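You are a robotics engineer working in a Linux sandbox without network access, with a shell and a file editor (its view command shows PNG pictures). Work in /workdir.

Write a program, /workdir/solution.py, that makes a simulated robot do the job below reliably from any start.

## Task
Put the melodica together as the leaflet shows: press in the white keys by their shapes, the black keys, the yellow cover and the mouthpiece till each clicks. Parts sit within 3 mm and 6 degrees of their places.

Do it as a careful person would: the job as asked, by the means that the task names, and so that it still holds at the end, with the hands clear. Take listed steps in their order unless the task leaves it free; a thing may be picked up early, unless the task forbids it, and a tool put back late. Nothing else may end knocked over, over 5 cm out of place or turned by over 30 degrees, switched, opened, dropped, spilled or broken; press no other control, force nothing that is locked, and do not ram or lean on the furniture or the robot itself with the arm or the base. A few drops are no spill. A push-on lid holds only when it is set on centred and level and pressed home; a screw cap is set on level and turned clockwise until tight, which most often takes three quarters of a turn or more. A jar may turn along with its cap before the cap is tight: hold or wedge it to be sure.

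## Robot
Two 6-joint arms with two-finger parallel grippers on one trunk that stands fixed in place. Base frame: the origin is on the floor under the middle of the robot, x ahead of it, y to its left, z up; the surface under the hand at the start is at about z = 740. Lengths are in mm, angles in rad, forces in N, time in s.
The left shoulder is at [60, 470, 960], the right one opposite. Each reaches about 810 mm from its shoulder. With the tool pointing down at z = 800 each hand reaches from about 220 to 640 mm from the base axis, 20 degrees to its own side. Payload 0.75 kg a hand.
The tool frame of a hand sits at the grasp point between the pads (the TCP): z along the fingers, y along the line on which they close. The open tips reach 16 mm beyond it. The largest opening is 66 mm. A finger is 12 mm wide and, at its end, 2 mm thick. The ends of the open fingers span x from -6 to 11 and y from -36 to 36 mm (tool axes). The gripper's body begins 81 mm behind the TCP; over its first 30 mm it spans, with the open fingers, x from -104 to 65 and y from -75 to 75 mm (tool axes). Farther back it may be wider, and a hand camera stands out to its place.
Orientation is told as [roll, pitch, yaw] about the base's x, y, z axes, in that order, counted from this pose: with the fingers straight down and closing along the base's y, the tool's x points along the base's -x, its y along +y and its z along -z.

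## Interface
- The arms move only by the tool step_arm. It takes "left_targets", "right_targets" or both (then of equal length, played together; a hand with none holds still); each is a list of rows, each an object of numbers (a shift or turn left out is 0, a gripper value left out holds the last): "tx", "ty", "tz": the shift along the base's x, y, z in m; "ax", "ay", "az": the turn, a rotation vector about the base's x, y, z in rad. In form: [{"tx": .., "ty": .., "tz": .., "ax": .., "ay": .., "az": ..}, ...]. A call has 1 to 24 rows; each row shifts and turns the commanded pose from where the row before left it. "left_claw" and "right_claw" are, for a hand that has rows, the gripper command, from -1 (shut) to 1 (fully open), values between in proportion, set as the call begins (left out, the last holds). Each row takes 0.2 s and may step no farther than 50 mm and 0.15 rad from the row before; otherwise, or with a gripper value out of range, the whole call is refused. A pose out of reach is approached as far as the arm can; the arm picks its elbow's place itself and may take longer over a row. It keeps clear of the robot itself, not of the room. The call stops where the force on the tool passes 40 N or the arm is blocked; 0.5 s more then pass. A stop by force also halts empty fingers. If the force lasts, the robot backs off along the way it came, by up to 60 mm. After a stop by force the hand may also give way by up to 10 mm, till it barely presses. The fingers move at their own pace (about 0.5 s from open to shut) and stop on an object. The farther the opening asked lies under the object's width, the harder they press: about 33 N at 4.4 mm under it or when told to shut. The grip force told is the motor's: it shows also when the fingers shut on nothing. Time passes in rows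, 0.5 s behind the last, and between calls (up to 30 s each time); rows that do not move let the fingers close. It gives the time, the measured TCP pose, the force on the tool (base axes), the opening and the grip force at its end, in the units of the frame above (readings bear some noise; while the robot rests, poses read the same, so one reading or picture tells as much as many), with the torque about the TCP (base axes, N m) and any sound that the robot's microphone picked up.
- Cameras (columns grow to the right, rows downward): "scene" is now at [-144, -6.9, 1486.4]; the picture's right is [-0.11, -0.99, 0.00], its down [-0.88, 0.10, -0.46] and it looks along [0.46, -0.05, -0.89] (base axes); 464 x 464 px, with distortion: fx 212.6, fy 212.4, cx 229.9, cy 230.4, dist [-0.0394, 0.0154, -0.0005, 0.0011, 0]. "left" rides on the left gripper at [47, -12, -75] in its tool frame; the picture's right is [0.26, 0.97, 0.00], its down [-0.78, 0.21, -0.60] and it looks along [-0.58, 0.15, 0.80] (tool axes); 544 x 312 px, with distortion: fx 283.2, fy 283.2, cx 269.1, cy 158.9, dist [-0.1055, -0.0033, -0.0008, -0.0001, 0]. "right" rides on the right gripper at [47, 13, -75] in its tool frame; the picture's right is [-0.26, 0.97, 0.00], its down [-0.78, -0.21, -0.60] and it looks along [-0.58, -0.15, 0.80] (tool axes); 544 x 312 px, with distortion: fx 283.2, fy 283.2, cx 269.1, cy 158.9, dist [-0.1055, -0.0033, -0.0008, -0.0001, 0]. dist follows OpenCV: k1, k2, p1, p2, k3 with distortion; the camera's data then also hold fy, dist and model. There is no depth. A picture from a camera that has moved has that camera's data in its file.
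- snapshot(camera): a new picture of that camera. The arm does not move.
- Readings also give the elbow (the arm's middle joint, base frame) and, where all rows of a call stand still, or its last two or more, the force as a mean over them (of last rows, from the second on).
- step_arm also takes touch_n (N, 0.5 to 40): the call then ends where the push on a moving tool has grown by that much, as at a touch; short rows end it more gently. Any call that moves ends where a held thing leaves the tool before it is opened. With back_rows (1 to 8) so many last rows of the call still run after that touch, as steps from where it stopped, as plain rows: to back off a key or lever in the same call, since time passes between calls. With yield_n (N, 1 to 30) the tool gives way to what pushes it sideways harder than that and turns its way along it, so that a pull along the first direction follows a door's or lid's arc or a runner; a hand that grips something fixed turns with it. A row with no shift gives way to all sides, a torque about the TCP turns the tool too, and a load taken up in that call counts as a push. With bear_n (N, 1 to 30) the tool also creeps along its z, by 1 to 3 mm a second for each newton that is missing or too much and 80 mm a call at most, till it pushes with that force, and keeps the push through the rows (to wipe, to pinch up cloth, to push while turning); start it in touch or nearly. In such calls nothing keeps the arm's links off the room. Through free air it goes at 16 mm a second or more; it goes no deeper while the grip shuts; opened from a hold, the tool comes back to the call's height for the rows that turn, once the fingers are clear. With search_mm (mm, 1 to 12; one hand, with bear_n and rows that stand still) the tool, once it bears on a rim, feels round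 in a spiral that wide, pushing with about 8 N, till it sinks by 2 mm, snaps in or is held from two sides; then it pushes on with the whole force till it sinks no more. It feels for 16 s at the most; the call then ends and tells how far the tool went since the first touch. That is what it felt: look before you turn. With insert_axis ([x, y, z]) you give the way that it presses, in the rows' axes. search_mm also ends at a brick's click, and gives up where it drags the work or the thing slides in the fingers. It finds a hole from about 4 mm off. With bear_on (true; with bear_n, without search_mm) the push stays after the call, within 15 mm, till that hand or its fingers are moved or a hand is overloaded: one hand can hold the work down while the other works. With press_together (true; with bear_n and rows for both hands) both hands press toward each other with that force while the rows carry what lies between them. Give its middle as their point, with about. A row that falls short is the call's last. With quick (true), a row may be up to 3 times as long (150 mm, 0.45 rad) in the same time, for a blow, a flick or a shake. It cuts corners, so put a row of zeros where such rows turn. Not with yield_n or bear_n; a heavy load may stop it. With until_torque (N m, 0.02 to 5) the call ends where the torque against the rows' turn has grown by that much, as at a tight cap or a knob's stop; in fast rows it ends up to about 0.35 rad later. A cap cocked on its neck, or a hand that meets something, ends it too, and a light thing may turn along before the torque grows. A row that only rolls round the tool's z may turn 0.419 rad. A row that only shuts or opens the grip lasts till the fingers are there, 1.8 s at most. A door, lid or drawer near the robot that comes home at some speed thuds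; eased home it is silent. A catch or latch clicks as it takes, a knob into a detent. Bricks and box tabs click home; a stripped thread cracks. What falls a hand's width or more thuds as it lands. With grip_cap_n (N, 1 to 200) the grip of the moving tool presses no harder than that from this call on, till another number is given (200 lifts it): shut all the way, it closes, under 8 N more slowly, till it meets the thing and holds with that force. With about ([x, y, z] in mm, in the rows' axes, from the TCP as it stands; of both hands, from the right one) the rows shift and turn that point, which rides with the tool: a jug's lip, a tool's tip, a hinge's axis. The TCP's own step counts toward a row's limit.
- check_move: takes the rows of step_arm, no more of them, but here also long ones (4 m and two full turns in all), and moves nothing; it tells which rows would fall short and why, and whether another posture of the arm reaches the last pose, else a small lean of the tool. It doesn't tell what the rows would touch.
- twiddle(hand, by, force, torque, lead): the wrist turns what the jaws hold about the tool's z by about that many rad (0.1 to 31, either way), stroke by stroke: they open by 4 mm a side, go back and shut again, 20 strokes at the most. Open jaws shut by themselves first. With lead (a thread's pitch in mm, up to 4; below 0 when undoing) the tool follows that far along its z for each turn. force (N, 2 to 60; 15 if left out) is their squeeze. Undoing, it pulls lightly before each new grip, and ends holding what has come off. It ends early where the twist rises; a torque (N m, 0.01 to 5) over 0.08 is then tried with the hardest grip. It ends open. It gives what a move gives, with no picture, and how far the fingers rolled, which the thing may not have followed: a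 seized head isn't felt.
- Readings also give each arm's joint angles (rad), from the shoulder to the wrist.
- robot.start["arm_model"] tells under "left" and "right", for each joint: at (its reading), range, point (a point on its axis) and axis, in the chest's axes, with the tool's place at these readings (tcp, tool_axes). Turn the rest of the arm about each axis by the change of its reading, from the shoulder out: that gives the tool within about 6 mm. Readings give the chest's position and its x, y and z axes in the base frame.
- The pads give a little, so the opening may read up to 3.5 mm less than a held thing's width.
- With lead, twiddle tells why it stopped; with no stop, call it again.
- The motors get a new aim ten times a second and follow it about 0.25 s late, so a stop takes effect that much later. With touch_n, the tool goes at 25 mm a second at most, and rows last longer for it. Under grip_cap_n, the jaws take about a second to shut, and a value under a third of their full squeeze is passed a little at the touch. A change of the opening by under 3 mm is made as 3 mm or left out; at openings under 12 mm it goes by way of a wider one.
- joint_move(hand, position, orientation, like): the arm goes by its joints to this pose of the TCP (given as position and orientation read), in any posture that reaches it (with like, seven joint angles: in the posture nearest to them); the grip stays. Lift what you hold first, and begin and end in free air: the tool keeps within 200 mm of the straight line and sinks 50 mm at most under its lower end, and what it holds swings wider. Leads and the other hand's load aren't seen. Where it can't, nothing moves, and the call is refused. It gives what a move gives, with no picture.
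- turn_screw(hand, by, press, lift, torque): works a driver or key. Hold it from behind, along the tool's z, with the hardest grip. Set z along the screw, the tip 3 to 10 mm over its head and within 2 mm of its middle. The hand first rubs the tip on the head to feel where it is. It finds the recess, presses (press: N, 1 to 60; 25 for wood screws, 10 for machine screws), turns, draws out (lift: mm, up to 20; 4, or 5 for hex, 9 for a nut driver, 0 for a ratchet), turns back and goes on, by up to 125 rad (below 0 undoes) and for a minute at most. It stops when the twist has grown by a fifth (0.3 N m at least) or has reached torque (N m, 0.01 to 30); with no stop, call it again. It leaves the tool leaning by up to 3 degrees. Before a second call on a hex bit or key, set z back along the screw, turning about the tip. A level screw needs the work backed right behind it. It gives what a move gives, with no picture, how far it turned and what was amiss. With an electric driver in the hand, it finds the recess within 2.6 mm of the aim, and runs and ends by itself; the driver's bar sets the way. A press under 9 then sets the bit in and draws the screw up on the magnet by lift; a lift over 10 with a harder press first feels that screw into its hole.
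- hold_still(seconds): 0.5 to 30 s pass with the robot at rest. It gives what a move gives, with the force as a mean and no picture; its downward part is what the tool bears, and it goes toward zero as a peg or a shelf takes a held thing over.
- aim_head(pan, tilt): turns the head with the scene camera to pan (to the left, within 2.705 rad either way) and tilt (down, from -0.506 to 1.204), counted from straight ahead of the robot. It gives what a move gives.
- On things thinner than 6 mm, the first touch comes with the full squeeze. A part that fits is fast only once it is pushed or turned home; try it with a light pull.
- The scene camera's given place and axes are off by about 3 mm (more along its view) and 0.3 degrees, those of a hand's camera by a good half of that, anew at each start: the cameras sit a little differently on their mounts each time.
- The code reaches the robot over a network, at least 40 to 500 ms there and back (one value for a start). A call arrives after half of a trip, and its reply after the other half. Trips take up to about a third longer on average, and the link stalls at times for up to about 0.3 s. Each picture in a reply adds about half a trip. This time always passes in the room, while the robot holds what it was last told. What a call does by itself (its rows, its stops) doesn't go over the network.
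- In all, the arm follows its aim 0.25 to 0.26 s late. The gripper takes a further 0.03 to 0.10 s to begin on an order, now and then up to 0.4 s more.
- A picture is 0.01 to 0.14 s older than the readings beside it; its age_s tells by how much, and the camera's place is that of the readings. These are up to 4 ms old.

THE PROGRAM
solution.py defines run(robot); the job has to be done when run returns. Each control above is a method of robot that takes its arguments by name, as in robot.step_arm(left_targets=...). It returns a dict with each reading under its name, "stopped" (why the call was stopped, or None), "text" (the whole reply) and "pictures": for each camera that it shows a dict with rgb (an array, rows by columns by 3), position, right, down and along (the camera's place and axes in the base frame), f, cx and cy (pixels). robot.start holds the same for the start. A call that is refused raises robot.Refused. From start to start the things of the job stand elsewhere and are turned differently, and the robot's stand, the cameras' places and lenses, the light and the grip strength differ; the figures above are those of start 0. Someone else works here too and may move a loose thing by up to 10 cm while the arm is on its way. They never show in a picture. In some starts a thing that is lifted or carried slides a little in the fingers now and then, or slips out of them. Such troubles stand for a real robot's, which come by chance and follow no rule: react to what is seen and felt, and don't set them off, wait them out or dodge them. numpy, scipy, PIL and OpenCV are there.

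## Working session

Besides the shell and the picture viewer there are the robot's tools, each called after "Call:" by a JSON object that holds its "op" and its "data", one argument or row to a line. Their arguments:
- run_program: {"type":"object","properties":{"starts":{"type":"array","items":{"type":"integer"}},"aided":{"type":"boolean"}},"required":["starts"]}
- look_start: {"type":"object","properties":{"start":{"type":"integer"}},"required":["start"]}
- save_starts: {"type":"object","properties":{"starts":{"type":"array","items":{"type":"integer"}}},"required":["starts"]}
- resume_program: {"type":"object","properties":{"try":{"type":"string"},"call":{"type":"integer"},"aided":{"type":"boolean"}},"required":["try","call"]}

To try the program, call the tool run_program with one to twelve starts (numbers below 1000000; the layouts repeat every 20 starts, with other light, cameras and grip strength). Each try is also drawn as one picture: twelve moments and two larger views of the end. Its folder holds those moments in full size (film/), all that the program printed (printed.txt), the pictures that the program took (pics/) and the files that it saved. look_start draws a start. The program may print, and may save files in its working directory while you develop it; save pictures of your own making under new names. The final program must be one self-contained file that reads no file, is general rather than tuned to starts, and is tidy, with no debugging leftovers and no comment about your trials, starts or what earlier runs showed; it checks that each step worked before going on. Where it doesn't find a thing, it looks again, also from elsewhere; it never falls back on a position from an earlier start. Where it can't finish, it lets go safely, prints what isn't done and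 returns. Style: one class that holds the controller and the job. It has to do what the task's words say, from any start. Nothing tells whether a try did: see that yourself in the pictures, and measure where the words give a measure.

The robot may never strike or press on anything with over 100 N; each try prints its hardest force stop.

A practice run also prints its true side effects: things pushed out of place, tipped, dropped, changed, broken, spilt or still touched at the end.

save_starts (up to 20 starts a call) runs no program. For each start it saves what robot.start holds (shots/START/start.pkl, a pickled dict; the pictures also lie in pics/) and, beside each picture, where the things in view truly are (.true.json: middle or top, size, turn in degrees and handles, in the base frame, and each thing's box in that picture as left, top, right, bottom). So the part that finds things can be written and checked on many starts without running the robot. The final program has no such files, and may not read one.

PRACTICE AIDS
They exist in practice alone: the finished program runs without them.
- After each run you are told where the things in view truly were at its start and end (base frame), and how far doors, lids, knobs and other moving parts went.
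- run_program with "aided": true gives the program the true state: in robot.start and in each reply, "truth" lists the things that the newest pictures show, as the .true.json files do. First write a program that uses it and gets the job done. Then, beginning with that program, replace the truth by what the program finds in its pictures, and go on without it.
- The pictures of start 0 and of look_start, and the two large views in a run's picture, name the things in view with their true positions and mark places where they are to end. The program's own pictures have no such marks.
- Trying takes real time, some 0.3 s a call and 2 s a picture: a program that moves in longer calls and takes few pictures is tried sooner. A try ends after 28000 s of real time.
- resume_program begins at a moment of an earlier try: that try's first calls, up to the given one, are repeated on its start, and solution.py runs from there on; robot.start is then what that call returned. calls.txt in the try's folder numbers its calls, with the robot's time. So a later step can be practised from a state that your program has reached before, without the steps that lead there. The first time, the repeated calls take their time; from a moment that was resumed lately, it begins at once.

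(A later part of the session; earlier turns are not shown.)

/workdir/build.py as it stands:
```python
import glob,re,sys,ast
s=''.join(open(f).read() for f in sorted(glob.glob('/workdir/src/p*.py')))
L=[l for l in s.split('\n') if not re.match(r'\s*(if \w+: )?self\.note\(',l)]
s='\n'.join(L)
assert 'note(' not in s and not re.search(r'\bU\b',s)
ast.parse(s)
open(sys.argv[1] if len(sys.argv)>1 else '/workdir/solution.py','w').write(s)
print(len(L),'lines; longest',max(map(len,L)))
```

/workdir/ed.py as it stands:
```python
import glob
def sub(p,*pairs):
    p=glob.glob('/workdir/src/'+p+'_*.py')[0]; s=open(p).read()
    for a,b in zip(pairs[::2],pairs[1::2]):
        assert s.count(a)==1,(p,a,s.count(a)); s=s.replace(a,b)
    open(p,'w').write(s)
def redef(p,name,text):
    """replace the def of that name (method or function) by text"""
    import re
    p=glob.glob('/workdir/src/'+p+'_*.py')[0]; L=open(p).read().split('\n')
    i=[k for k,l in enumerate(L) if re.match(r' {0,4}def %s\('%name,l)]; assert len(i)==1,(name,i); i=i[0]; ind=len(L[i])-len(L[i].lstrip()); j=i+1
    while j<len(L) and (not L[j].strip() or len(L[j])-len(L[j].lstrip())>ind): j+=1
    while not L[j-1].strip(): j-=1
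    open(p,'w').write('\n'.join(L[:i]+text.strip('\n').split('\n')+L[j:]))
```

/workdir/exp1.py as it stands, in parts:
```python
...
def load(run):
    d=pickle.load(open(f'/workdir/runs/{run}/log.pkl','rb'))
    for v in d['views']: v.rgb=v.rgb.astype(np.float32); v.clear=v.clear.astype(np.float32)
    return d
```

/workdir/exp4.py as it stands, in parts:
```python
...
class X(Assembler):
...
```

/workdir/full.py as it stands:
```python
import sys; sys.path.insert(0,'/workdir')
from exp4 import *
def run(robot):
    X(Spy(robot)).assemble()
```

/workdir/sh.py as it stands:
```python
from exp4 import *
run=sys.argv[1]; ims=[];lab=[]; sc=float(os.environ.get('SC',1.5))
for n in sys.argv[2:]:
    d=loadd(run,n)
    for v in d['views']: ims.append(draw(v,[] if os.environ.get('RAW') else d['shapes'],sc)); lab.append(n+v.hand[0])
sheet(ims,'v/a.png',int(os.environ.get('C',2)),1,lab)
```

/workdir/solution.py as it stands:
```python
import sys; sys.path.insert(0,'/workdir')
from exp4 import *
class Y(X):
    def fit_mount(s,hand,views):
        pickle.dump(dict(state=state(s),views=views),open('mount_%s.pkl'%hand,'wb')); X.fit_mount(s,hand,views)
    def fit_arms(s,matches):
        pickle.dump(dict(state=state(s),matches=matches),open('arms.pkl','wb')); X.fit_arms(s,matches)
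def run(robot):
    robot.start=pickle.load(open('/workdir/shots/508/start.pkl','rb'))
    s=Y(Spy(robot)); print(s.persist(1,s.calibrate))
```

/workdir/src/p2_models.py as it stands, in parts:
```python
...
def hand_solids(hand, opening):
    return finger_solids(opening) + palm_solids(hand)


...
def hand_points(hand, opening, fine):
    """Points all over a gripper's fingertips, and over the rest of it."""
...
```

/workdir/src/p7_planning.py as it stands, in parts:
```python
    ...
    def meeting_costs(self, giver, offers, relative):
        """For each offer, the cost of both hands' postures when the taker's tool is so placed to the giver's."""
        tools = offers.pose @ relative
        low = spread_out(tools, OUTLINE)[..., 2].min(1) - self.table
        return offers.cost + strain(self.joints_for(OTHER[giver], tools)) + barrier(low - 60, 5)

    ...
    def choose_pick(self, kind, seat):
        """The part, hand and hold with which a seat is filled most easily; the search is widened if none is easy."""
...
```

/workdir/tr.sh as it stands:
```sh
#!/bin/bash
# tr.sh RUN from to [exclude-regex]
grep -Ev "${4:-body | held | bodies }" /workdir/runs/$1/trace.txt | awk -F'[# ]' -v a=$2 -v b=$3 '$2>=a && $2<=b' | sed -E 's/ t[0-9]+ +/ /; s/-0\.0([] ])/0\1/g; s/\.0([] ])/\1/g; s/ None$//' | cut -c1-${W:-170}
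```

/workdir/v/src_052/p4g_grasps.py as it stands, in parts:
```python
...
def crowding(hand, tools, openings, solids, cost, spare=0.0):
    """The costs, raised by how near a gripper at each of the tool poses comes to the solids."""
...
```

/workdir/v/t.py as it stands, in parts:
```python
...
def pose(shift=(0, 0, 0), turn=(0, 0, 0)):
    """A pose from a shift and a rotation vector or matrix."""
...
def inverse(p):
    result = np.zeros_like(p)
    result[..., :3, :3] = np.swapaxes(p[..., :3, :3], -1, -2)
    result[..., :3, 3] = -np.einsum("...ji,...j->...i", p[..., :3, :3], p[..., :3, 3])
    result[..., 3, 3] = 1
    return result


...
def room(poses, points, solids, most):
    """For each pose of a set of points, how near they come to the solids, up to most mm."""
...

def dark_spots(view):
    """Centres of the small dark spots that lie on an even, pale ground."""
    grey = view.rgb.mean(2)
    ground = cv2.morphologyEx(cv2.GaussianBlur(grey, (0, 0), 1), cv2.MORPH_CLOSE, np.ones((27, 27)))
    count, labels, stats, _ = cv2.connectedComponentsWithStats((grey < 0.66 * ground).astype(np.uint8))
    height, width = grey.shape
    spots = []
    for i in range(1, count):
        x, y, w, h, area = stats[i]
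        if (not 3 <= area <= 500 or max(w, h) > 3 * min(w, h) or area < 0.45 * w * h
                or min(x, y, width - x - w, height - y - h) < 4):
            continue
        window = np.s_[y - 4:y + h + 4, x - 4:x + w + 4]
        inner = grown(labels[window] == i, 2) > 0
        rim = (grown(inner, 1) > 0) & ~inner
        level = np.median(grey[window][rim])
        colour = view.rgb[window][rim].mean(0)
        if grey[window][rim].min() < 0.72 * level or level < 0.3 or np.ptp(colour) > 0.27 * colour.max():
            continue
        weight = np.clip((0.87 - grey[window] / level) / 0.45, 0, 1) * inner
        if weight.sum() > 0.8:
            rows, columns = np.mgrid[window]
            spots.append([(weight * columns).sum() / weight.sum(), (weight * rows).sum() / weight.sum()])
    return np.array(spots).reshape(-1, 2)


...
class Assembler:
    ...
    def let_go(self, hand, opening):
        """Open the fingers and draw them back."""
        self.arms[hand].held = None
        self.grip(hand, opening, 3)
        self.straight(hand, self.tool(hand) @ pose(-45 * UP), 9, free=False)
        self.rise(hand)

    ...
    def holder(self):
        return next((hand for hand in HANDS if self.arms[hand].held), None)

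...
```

```bash
cd /workdir && sed -n '/^def squared/,$p' src/p4g_grasps.py; grep -n "STAND_OFF =" src/*.py; sed -n '/def meeting_costs/,/def chain_onward/p' src/p7_planning.py | head -75
```

```text
def squared(error):
    """What is left of an error of the tool's pose once the fingers have closed and squared the part between them."""
    return pose(TIP) @ untwist(twist(pose(-TIP) @ error @ pose(TIP)) * [1, 0, 1, 0, 1, 0]) @ pose(-TIP)


def pinches(kind, tips):
    """Holds of any skew, from poses of the fingertips in a part's frame: each is centred on what lies between them.

    Between two parallel faces, a skewed hold only turns the part; elsewhere it may squeeze it out.
    """
    points = skin(SHAPES[kind].solids, 1.7)
    x, y, depth = np.moveaxis(spread_out(inverse(tips), points).astype(np.float32) * np.float32([1, 1, -1]), -1, 0)
    extents, contacts = np.zeros((3, 2, len(tips))), np.zeros((2, len(tips), 3))
    for (i, spare), (j, side) in itertools.product(enumerate((-2, 0, 2.5)), enumerate((1, -1))):
        height = np.where((depth > -spare) & (np.abs(x) < 4.7 + 0.25 * depth + spare), side * y - 0.1 * depth, -99)
        extents[i, j] = height.max(1)
        if not spare:
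            touching = height > extents[i, j, :, None] - 0.5
            contacts[j] = touching @ points / touching.sum(1)[:, None]
    width, wedge, span = extents[1].sum(0), (extents[1] - extents[0]).max(0), contacts[0] - contacts[1]
    skew = norm(np.cross(span, tips[:, :3, 1]), axis=1) / np.maximum(width, 1)
    parallel = np.zeros(len(tips), bool)
    for axis, limits in BLOCKS[kind]:
        low, high = np.array(limits).T + np.outer((1, -1), np.where(np.arange(3) == LENGTHWISE[kind], 3, -0.5))
        parallel |= ((contacts > low) & (contacts < high)).all((0, 2)) & (np.abs(span[:, axis]) > np.ptp(limits[axis]) - 0.6)
    tools = shifted(tips, tips[:, :3, 1] * (extents[2, 0] - extents[2, 1])[:, None] / 2) @ pose(-TIP)
    opening = 3 * np.round(extents[2].sum(0) / 3) + 9
    on_peg = sum((norm((contacts - (*peg, -5)) / (4.5, 4.5, 8), axis=-1) < 1).any(0) for peg in PEGS.get(kind, ()))
    cost = np.where(parallel, 1.5 * wedge ** 2 + 5 * skew ** 2, 1 + 4 * wedge ** 2 + 15 * skew ** 2 + 10 * on_peg)
    holds = Record(pose=tools, width=width, opening=opening, cost=cost + (norm(tips[:, :3, 3] - CENTRES[kind], axis=1) / 40) ** 2)
    return some(holds, (width > 8) & (opening <= FULL_OPENING) & (wedge < 2.2 + 0.6 * parallel) & (skew < 0.75))


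def barrier(margin, scale):
    """A cost that rises as a margin is used up, and is infinite beyond it."""
    return np.where(margin > 0, 8 * np.exp(-np.maximum(margin, 0) / scale), np.inf)


def strain(q):
    """The cost of postures with a stretched elbow or with joints near their limits."""
    return barrier(np.minimum(q - JOINT_LOW, JOINT_HIGH - q) - 0.03, [0.1, 0.1, 0.17, 0.1, 0.1, 0.08]).sum(-1)


def crowding(hand, tools, openings, solids, cost, spare=0.0):
    """The costs, raised by how near a gripper at each of the tool poses comes to the solids."""
    cost, openings = cost.copy(), np.round(np.broadcast_to(openings, len(cost)))
    for opening in np.unique(openings):
        tips, rest = hand_points(hand, opening, True)
        rough = hand_points(hand, opening, False)[1]
        for points, least, scale in ((rough, 4 + 2 * spare, 1e-3), (tips, spare, 1), (rest, 4 + 2 * spare, 3)):
            index = np.flatnonzero(np.isfinite(cost) & (openings == opening))
            cost[index] += barrier(room(tools[index], points, solids, least + 4 * scale + 0.1) - least, scale)
    return cost
src/p4g_grasps.py:14:STAND_OFF = pose((0, 0, -60))
    def meeting_costs(self, giver, offers, relative):
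        """For each offer, the cost of both hands' postures when the taker's tool is so placed to the giver's."""
        tools = offers.pose @ relative
        low = spread_out(tools, OUTLINE)[..., 2].min(1) - self.table
        return offers.cost + strain(self.joints_for(OTHER[giver], tools)) + barrier(low - 60, 5)

    def passing_costs(self, giver, hold, others, limit):
        """The costs of the other holds, with that of passing a part on to them from this hold added."""
        relatives = inverse(hold.pose) @ others.pose
        solids = hand_solids(giver, round(hold.width + 10)) + finger_blades(round(hold.width))
        cost = others.cost + hold.cost + HANDOVER_COST
        cost[(cost > limit) | (norm(spread_out(relatives, [-95 * UP])[:, 0] + 95 * UP, axis=1) < 90)] = np.inf
        cost = crowding(OTHER[giver], relatives, others.width + 12, solids, cost, 3)
        for back, more in ((0, 0), (25, 12)):
            cost[np.isinf(crowding(OTHER[giver], relatives @ pose(-back * UP), others.width + more, solids, cost, 2))] = np.inf
        for i in np.flatnonzero(np.isfinite(cost)):
            cost[i] += self.meeting_costs(giver, some(self.offers(giver), np.s_[:500]), relatives[i]).min()
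        return cost

    def best_chain(self, hand, kind, seat, holds, endings, limit=np.inf, breadth=1):
        """The cheapest row of holds, hand after hand, from one of these to one that sets the part in."""
        best = Record(cost=limit, holds=[])
        if not len(holds.cost):
            return best
        direct = holds.cost + self.setting_costs(hand, kind, seat, holds).min(0)
        if direct.min() < best.cost:
            best = Record(cost=direct.min(), holds=[some(holds, direct.argmin())])
        chains = [[hold] for hold in each(varied(holds, 24 * breadth))]
        for giver in (hand, OTHER[hand]):
            for chain in chains:
                cost = self.passing_costs(giver, chain[-1], endings[OTHER[giver]], best.cost)
                if cost.min(initial=np.inf) < best.cost:
                    best = Record(cost=cost.min(), holds=chain + [some(endings[OTHER[giver]], cost.argmin())])
            if giver == hand:
                spare = best.cost - HANDOVER_COST - endings[hand].cost.min(initial=1e3) - 2
                chains = self.relays(giver, kind, chains[:5], min(spare, 100))
        return best

    def relays(self, giver, kind, chains, limit):
        """The chains, carried on by holds in which the other hand only passes the part back."""
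        longer = []
        for chain in chains:
            if chain[-1].cost + HANDOVER_COST < limit:
                holds = varied(grasps_of(kind), 250)
                holds = charged(holds, self.passing_costs(giver, chain[-1], holds, limit) - holds.cost)
                longer += [chain + [hold] for hold in each(varied(holds, 40 // len(chains)))]
        return longer

    def endings(self, kind, seat, breadth):
        """For each hand, good holds from which it can set a part into its seat."""
        holds, count = grasps_of(kind), 30 * breadth * len(SYMMETRY[kind][:5])
        return {hand: varied(charged(holds, self.setting_costs(hand, kind, seat, holds).min(0)), count) for hand in HANDS}

    def doubt_costs(self, part, holds):
        """A part that was poorly seen, is one too many or has been missed costs more, and is tried in other ways."""
        surplus = sum(other.kind == part.kind and other.merit < part.merit for other in self.parts) < -self.missing(part.kind)
        return (60 * max(0.7 - part.share, 0) + 15 * surplus + 4 * part.failures
                + 3 * min(part.failures, 1) * self.dice.random(len(holds.cost)))

    def wanted(self, kind):
        """The parts of which one is to be taken next."""
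        return [part for part in self.parts if self.on_body(part)] or [part for part in self.parts if part.kind == kind]

    def choose_pick(self, kind, seat):
        """The part, hand and hold with which a seat is filled most easily; the search is widened if none is easy."""
        options = [(part, hand, self.picks(hand, part)) for part in self.wanted(kind) if part.kind == kind for hand in HANDS]
        for part, _, holds in options:
            holds.cost += self.doubt_costs(part, holds)
        options.sort(key=lambda option: option[2].cost.min(initial=np.inf))
        choice, limit = None, 100.0
        for breadth in (1, 4):
            endings = self.endings(kind, seat, breadth)
            for part, hand, holds in options:
                chain = self.best_chain(hand, kind, seat, holds, endings, limit, breadth)
                if chain.holds:
```

```bash
cd /workdir && cat > c2.py <<'E'
from exp4 import *
import sys,multiprocessing as mp
def one(f):
    s=X.__new__(X); vars(s).update(pickle.load(open(f,'rb'))); s.note=lambda *a,**k:None
    if s.holder() or s.standing is not None or len(s.seated)>=19: return None
    s.reading={'left_width':66,'right_width':66}; t=time.process_time()
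    c=s.choose_pick(*JOB[len(s.seated)])
    if not c: return f,np.inf,0,99,time.process_time()-t
    part,hand,ch=c; g=99
    for a,b in zip(ch.holds,ch.holds[1:]):
        rel=inverse(a.pose)@b.pose
        g=min(g,room(np.array([pose(k*UP)@rel for k in (10,20,30,45)]),hand_points(OTHER[hand],round(b.width),True)[1],hand_solids(hand,round(a.width+10)),30).min()); hand=OTHER[hand]
    return f,ch.cost,len(ch.holds),g,time.process_time()-t
F=sorted(glob.glob('runs/052_*/st/*.pkl'))
with mp.Pool(8) as P: R=[r for r in P.map(one,F,1) if r]
pickle.dump(R,open(sys.argv[1],'wb'))
print(len(R),'none',sum(np.isinf(r[1]) for r in R),'holds',np.bincount([r[2] for r in R]),'cost',np.mean([r[1] for r in R if r[1]<1e3]),'cpu',np.mean([r[4] for r in R]),'gaps',sorted(round(r[3]) for r in R)[:25])
E
time python c2.py v/c_old.pkl; cat > e_.py <<'E'
from ed import *
sub('p7','''        for i in np.flatnonzero(np.isfinite(cost)):
            cost[i] += self.meeting_costs(giver, some''','''        for back in (WITHDRAWAL / 2, WITHDRAWAL):
            cost = np.minimum(crowding(OTHER[giver], pose(back * UP) @ relatives, others.width, solids, cost, 1), cost + 15)
        for i in np.flatnonzero(np.isfinite(cost)):
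            cost[i] += self.meeting_costs(giver, some''')
sub('p8','pose(-45 * UP), 9','pose(-WITHDRAWAL * UP), 9')
sub('p4g','STAND_OFF = pose((0, 0, -60))','STAND_OFF, WITHDRAWAL = pose((0, 0, -60)), 45.0')
E
PYTHONPATH=. python e_.py; sed -n 8,18p src/p4g_grasps.py; time python c2.py v/c_new.pkl
```

```text
219 none 11 holds [ 11 122  79   7] cost 7.106407147157589 cpu 0.6165325373972603 gaps [1, 1, 1, 1, 1, 1, 3, 5, 5, 13, 13, 13, 13, 14, 14, 14, 14, 19, 20, 20, 20, 22, 22, 23, 23]
                 (2, (TAIL[kind], (-11.1, 56), (0, 12)))] for kind in TAIL}
BLOCKS.update(black=[(0, ((-4.5, 4.5), (-31, 15.4), (0, 20.6))), (0, ((-4.5, 4.5), (14, 32.7), (0, 11.8))),
                     (2, ((-4.5, 4.5), (-19, 15.4), (0, 20.6)))],
              cover=[(1, ((-50, 50), (-16, 16), (0, 8)))],
              mouthpiece=[(1, ((-16, 2), (-10, 10), (-5, 5))), (1, ((-46, -18), (-8, 8), (-5, 5)))])
PAD = np.array([(x, 0, z) for z in np.arange(-8.9, 0.5) for x in np.linspace(-5.5, 5.5, 7)])
STAND_OFF, WITHDRAWAL = pose((0, 0, -60)), 45.0
HANDOVER_COST, EASY = 4.0, 14.0


def some(holds, index):
219 none 11 holds [ 11 123  79   6] cost 7.386235793339728 cpu 0.7438265130182649 gaps [14, 15, 15, 15, 18, 19, 20, 20, 20, 20, 22, 22, 23, 23, 24, 25, 25, 25, 25, 25, 26, 26, 26, 26, 26]
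real	1m10.574s
user	2m15.628s
sys	0m0.805s

real	1m24.434s
user	2m43.533s
sys	0m0.849s
```

```bash
cd /workdir && cat > c3.py <<'E'
import re,glob,sys,numpy as np
for f in sorted(sum([glob.glob('runs/%s*/texts.txt'%p) for p in sys.argv[1:]],[])):
    prev=None; out=[]; ph=''
    for b in re.split(r'\n(?=#\d+ )',open(f).read()):
        h=b.split('\n')[0]
        if 'step_arm' not in h: continue
        g=lambda k:np.array(eval(re.search(k+r': (.*)',b).group(1)))
        try: cur={s:(g(s+'_position'),g(s+'_ft_force'),g(s+'_width')) for s in('left','right')}
        except Exception: continue
        if prev:
            for s,o in(('left','right'),('right','left')):
                d=np.linalg.norm(cur[s][0]-prev[s][0])
                if s+'_targets' not in h and d>1.2 and 'claw' not in h and s+'_targets' not in ph: out.append('%s%s%s:%.1f'%(h.split()[0],s[0],'q'*('quick' in h),d))
                if s+'_targets' in h and 'quick' in h and o+'_targets' not in h and np.linalg.norm(cur[s][1])>30: out.append('%s%sF%.0f'%(h.split()[0],s[0],np.linalg.norm(cur[s][1])))
        prev=cur; ph=h
    print(f[5:17],' '.join(out))
E
python c3.py 049 052
```

```text
049_start400 
049_start402 
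049_start403 
049_start404 
049_start405 
049_start406 
049_start407 
049_start409 
049_start410 
049_start415 
049_start416 
049_start419 
052_start500 
052_start501 
052_start505 #443lq:2.1
052_start506 
052_start507 
052_start508 
052_start511 
052_start512 
052_start513 #231lq:3.4
052_start514 
052_start517 
052_start518 
```

```bash
cd /workdir && W=140 ./tr.sh 052_start505 425 447 "bodies |body "; grep -E "^#44[0-4] " runs/052_start505/texts.txt; W=120 ./tr.sh 052_start505 1312 1345 "bodies |body " | head -30
```

```text
#426 held right 0.93 49 0.98 [-0.4 0 2 0.3 1.8 -0.5]
#426 CHAIN right 7.25 ([0 4.1 3.4] [0 0.2 -1]) ([0 22.4 7.3] [0 -0.7 -0.7])
#428 held right 0.79 51 1.22 [-1 0.1 1.3 0.1 2.7 0]
#428 SETBACK the part has shifted in the fingers
#428 MARK 5 cpu 51.80
#428 CHAIN right 7.92 ([-0.1 4.9 4.8] [0 0.2 -1]) ([0 40.1 4.7] [0 -0.7 -0.7])
#430 held right 0.83 50 1.21 [0.1 0.1 -0.1 -0.1 0.4 0.1]
#433 take left 0.77 65 6.42 [-3.1 -0.1 0.3 -0.1 3.2 0.4]
#436 take left 0.80 126 17.18 [-3.8 0.3 2.9 0 2.8 1]
#439 grip [0.1 -0.7 -0.7 0.3 0.1 0.1] 9.10 9.40
#442 held left 0.82 61 4.06 [-0.2 0.2 -1.5 0 -0.2 0]
#442 CHAIN left 2.49 ([-0.2 39.8 3.9] [0 -0.7 -0.7])
#440 step_arm {'right_targets': 3, 'right_claw': -0.42121212121212115}
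#441 step_arm {'right_targets': 7}
#442 snapshot {'camera': 'left'}
#443 step_arm {'right_targets': 7, 'quick': True}
#444 step_arm {'left_targets': 22, 'quick': True}
#1313 take left 0.67 251 2.00 [2.7 0.5 -1.5 -1.9 -0.4 0.5]
#1316 grip [0.8 0.1 -0.2 0 0 0.1] 32.10 32
#1318 held left 0.61 114 1.17 [1 0.2 0.9 0 0.1 -0.1]
#1318 CHAIN left 2.89 ([0.1 0.2 5.8] [-0.3 0 -1])
#1322 held left 0.60 269 0.37 [-0.4 0 -0.5 -0.2 0.5 0.1]
#1325 held left 0.62 428 0.32 [0.9 0 -0.4 0 0 0]
#1328 held left 0.58 560 0.19 [-0.2 0 -0.1 -0.1 0 0]
#1328 SETBACK the part was not made out in the fingers
#1328 MARK 17 cpu 167.64
#1328 CHAIN left 3.99 ([-0.3 0.2 5] [-0.3 0 -1])
#1332 held left 0.61 274 0.49 [-0.2 0 0.2 0.2 0.1 0]
#1335 held left 0.52 383 1.14 [0.1 0 -0.2 0.2 0 0]
#1338 held left 0.57 528 0.50 [1.2 0 -0.4 0.2 0 0]
#1338 SETBACK the part was not made out in the fingers
#1338 MARK 17 cpu 177.16
```

```bash
cd /workdir && SC=1 C=3 python sh.py 052_start505 1325 1335; W=120 ./tr.sh 052_start505 1339 1420 "bodies |body " | head -40
```

```text
#1354 about [320 351 755.4] (cover [318.7 315.4 769] 0.89) (mouthpiece [257.9 209 768.7] 0.74)
#1354 PICK cover left [318.7 315.4 769] [-0.1 -0.1 1] 6.31 ([0 0 4.7] [0.3 0 -1])
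#1357 take left 0.91 120 4.38 [1.4 0 0 -0.4 -0.4 0]
#1360 take left 0.92 231 5.93 [1.4 0.1 0.1 0 -0.3 0]
#1363 grip [0.6 0.2 0.4 -0.3 0 0.1] 32.10 32
#1365 lifted 0.54 18
#1367 held left 0.84 77 1.09 [-1.1 0.1 1 0.1 -0.4 -0.2]
#1367 CHAIN left 3.06 ([1.5 0.1 5.7] [0.3 0 -1])
#1371 held left 0.65 196 8.36 [-1.6 0.1 0.6 0.1 1.2 -0.2]
#1371 off [24.6 28.9] 1.76 [-1.6 0.6 26.8 -0.2 -1 -0.1]
#1374 held left 0.73 209 11.76 [0.9 0.2 0.8 0 -0.2 0.1]
#1374 off [16.4 15.6] 1.95 [1 1.6 16 0.2 0.2 0]
#1374 line 16.45 1.95 14.50
#1375 line 15.91 1.38 14.50
#1376 line 15.36 1.59 14.50
#1377 line 14.59 0.96 9.09
#1380 held left 0.77 208 12.77 [0 0.1 0 0 0.1 0]
#1380 off [8.6 8.7] 1.61 [0.9 -1.1 8.7 -0.3 0 -0.1]
#1381 push 7 0 [2.4 1.3 -6.4]
#1383 held left 0.88 207 10.51 [-0.1 0 -1.3 0.1 0.6 0.1]
#1383 off [3.5 3.4] 1.12 [0.1 -1 3.4 -0.6 0 0]
#1387 inspect 0.81 277 1.25 0.64 [0 -0.5 0.8 0.2 -0.2 0.1]
#1392 push 12 0 [0.1 -0.1 0]
#1393 push 17 1 [-0.5 -0.3 0.6]
#1398 inspect 0.83 293 0.38 0.50 [0.4 -0.2 0.2 0 -0.1 0]
#1398 MARK 18 cpu 189.26
#1398 PICK mouthpiece left [250.9 193.1 756.5] [0 -0.1 1] 8.27 ([-9 0 1] [0 0 -1]) ([-39 3 -0.5] [0.7 0.7 -0.1])
#1401 take left 0.98 76 16.58 [-0.5 0.3 0.1 0 0.2 -0.1]
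#1404 take left 0.98 155 33.06 [-0.6 0.3 0 0.2 0.1 -0.1]
#1408 grip [-0.7 0.6 -0.4 -0.1 -0.3 0] 19.10 20
#1410 held left 0.90 62 6.27 [0.5 0.1 0 0 -0.3 -0.3]
#1410 CHAIN left 6.13 ([-7.8 -0.1 1.5] [0 0 -1]) ([-39 3 -0.5] [0.7 0.7 -0.1])
#1413 held left 0.92 63 10.15 [0.3 0 0.3 0 0.6 0]
#1416 take right 0.94 49 5.80 [0.1 -0.5 -0.1 -0.5 -0.2 -0.5]
#1419 take right 0.94 96 11.73 [0.4 -0.5 -0.3 -0.6 -0.4 -0.5]
```

View /workdir/v/a.png

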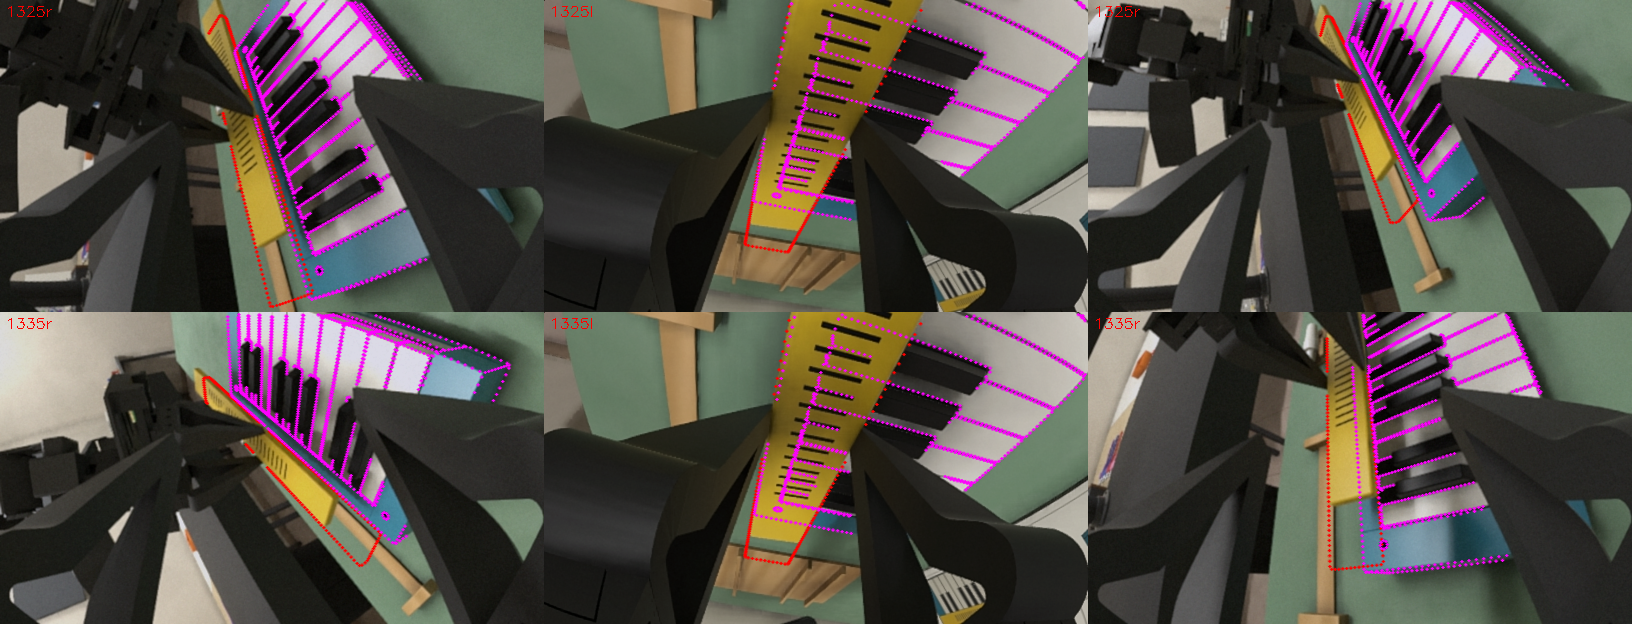

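```bash
cd /workdir && python - <<'E'
import glob,re,collections,numpy as np
D=collections.defaultdict(list)
for f in glob.glob('runs/04[79]_*/trace.txt')+glob.glob('runs/052_*/trace.txt'):
    L=open(f).read().split('\n')
    for i,l in enumerate(L):
        if ' PICK ' in l:
            k=l.split()[3]; k='white' if k in 'LMR' else k; T=[]
            for m in L[i+1:i+6]:
                if ' take ' in m: T.append(m.split())
                elif ' rack ' not in m: break
            if len(T)==2: D[k].append((float(T[1][6]),float(T[1][4]),int(T[1][5]),f[14:17]+T[1][0]))
for k,v in D.items():
    v.sort(); print(k,len(v),np.percentile([x[0] for x in v],[5,25,50]),v[:9]); v.sort(key=lambda x:x[1]); print('   ',v[:5])
E
sed -n '/^def fit_part/,/^def fit_fingers/p' src/p3_vision.py
```

```text
white 370 [ 8.595 12.965 16.535] [(2.73, 0.9, 124, '405#276'), (5.92, 0.42, 181, '501#468'), (5.93, 0.88, 219, '409#253'), (5.97, 0.88, 210, '403#234'), (6.09, 0.78, 135, '318#415'), (6.51, 0.89, 224, '518#572'), (6.52, 0.85, 167, '512#128'), (6.63, 0.5, 159, '514#388'), (6.67, 0.43, 217, '312#428')]
    [(12.95, 0.4, 296, '507#458'), (5.92, 0.42, 181, '501#468'), (7.16, 0.42, 223, '500#286'), (6.67, 0.43, 217, '312#428'), (8.38, 0.44, 271, '301#528')]
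black 250 [ 5.28   20.6625 34.225 ] [(0.86, 0.81, 96, '311#527'), (2.1, 0.57, 80, '316#949'), (2.6, 0.91, 109, '409#567'), (2.85, 0.97, 80, '518#795'), (3.39, 0.85, 80, '505#849'), (3.54, 0.84, 76, '518#640'), (3.55, 0.75, 90, '511#568'), (4.08, 0.96, 72, '319#736'), (4.24, 0.9, 104, '506#570')]
    [(17.08, 0.48, 171, '511#698'), (38.42, 0.56, 209, '500#760'), (2.1, 0.57, 80, '316#949'), (32.9, 0.6, 264, '312#753'), (48.51, 0.65, 233, '404#606')]
cover 36 [ 1.31   4.76  10.015] [(1.19, 0.81, 310, '405#1115'), (1.19, 0.83, 316, '513#1068'), (1.35, 0.83, 312, '403#916'), (1.38, 0.85, 316, '308#930'), (1.59, 0.82, 315, '313#947'), (1.9, 0.89, 316, '301#1181'), (2.0, 0.67, 251, '505#1313'), (2.17, 0.87, 316, '501#1096'), (4.67, 0.86, 234, '404#1050')]
    [(2.0, 0.67, 251, '505#1313'), (7.97, 0.76, 227, '419#871'), (8.01, 0.76, 234, '506#1004'), (12.78, 0.79, 233, '319#996'), (7.44, 0.8, 239, '317#946')]
mouthpiece 35 [10.345 27.73  31.29 ] [(1.51, 0.91, 102, '318#970'), (9.54, 0.93, 100, '405#1159'), (10.69, 0.96, 104, '305#1137'), (11.08, 0.9, 136, '518#1148'), (13.55, 0.96, 100, '311#1108'), (18.49, 0.93, 147, '511#1296'), (20.33, 0.84, 166, '407#1974'), (21.43, 0.94, 145, '416#1233'), (26.77, 0.93, 165, '507#1167')]
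    [(20.33, 0.84, 166, '407#1974'), (30.43, 0.87, 180, '312#920'), (29.83, 0.89, 178, '512#944'), (11.08, 0.9, 136, '518#1148'), (1.51, 0.91, 102, '318#970')]
def fit_part(views, kind, expected, prior, screens=(), other_starts=()):
    """A part's pose from near by. Its long edges fit wherever it lies along them, so that is
    searched by itself; the result's lead tells how clearly the place beats all others."""
    def fit_from(start):
        return max((fit_edges(views, shaded(kind), start, prior, reaches, screens)
                    for reaches in ((12, 8, 5, 3, 2), (5, 3, 2))), key=lambda fit: fit.share)

    first = best = fit_from(expected)
    for start in other_starts:
        if best.share > 0.7:
            break
        fit = fit_from(start)
        if fit.share > max(first.share + 0.12, best.share) and fit.count > 0.6 * first.count:
            best = fit
    axis, shifts = np.eye(3)[LENGTHWISE[kind]], np.arange(-22, 23) * 0.7
    moved = shifts - (inverse(best.pose) @ expected)[:3, 3] @ axis
    scores = np.array([end_evidence(views, kind, best.pose @ pose(shift * axis), screens) for shift in shifts])
    scores += 2.5 * np.exp(-0.5 * (moved / 2.5) ** 2)
    shift = shifts[scores.argmax()]
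    if abs(shift) > 1:
        best = fit_edges(views, shaded(kind), best.pose @ pose(shift * axis), prior, (3, 2, 2), screens)
    best.lead = scores.max() - scores[np.abs(shifts - shift) > 2.5].max()
    return best


# ---------------------------------------------------------------- the hole plate

def fit_fingers(views, told, shift):
```

```bash
cd /workdir && cat > e_.py <<'E'
from ed import *
H='# ---------------------------------------------------------------- the hole plate\n\n'
sub('p3',H+'def fit_fingers','def fit_fingers','def dark_spots(view):',H+'def dark_spots(view):')
E
PYTHONPATH=. python e_.py && python build.py v/t.py && cp -r src v/src_055; cp full.py solution.py
```

```text
2725 lines; longest 130
```

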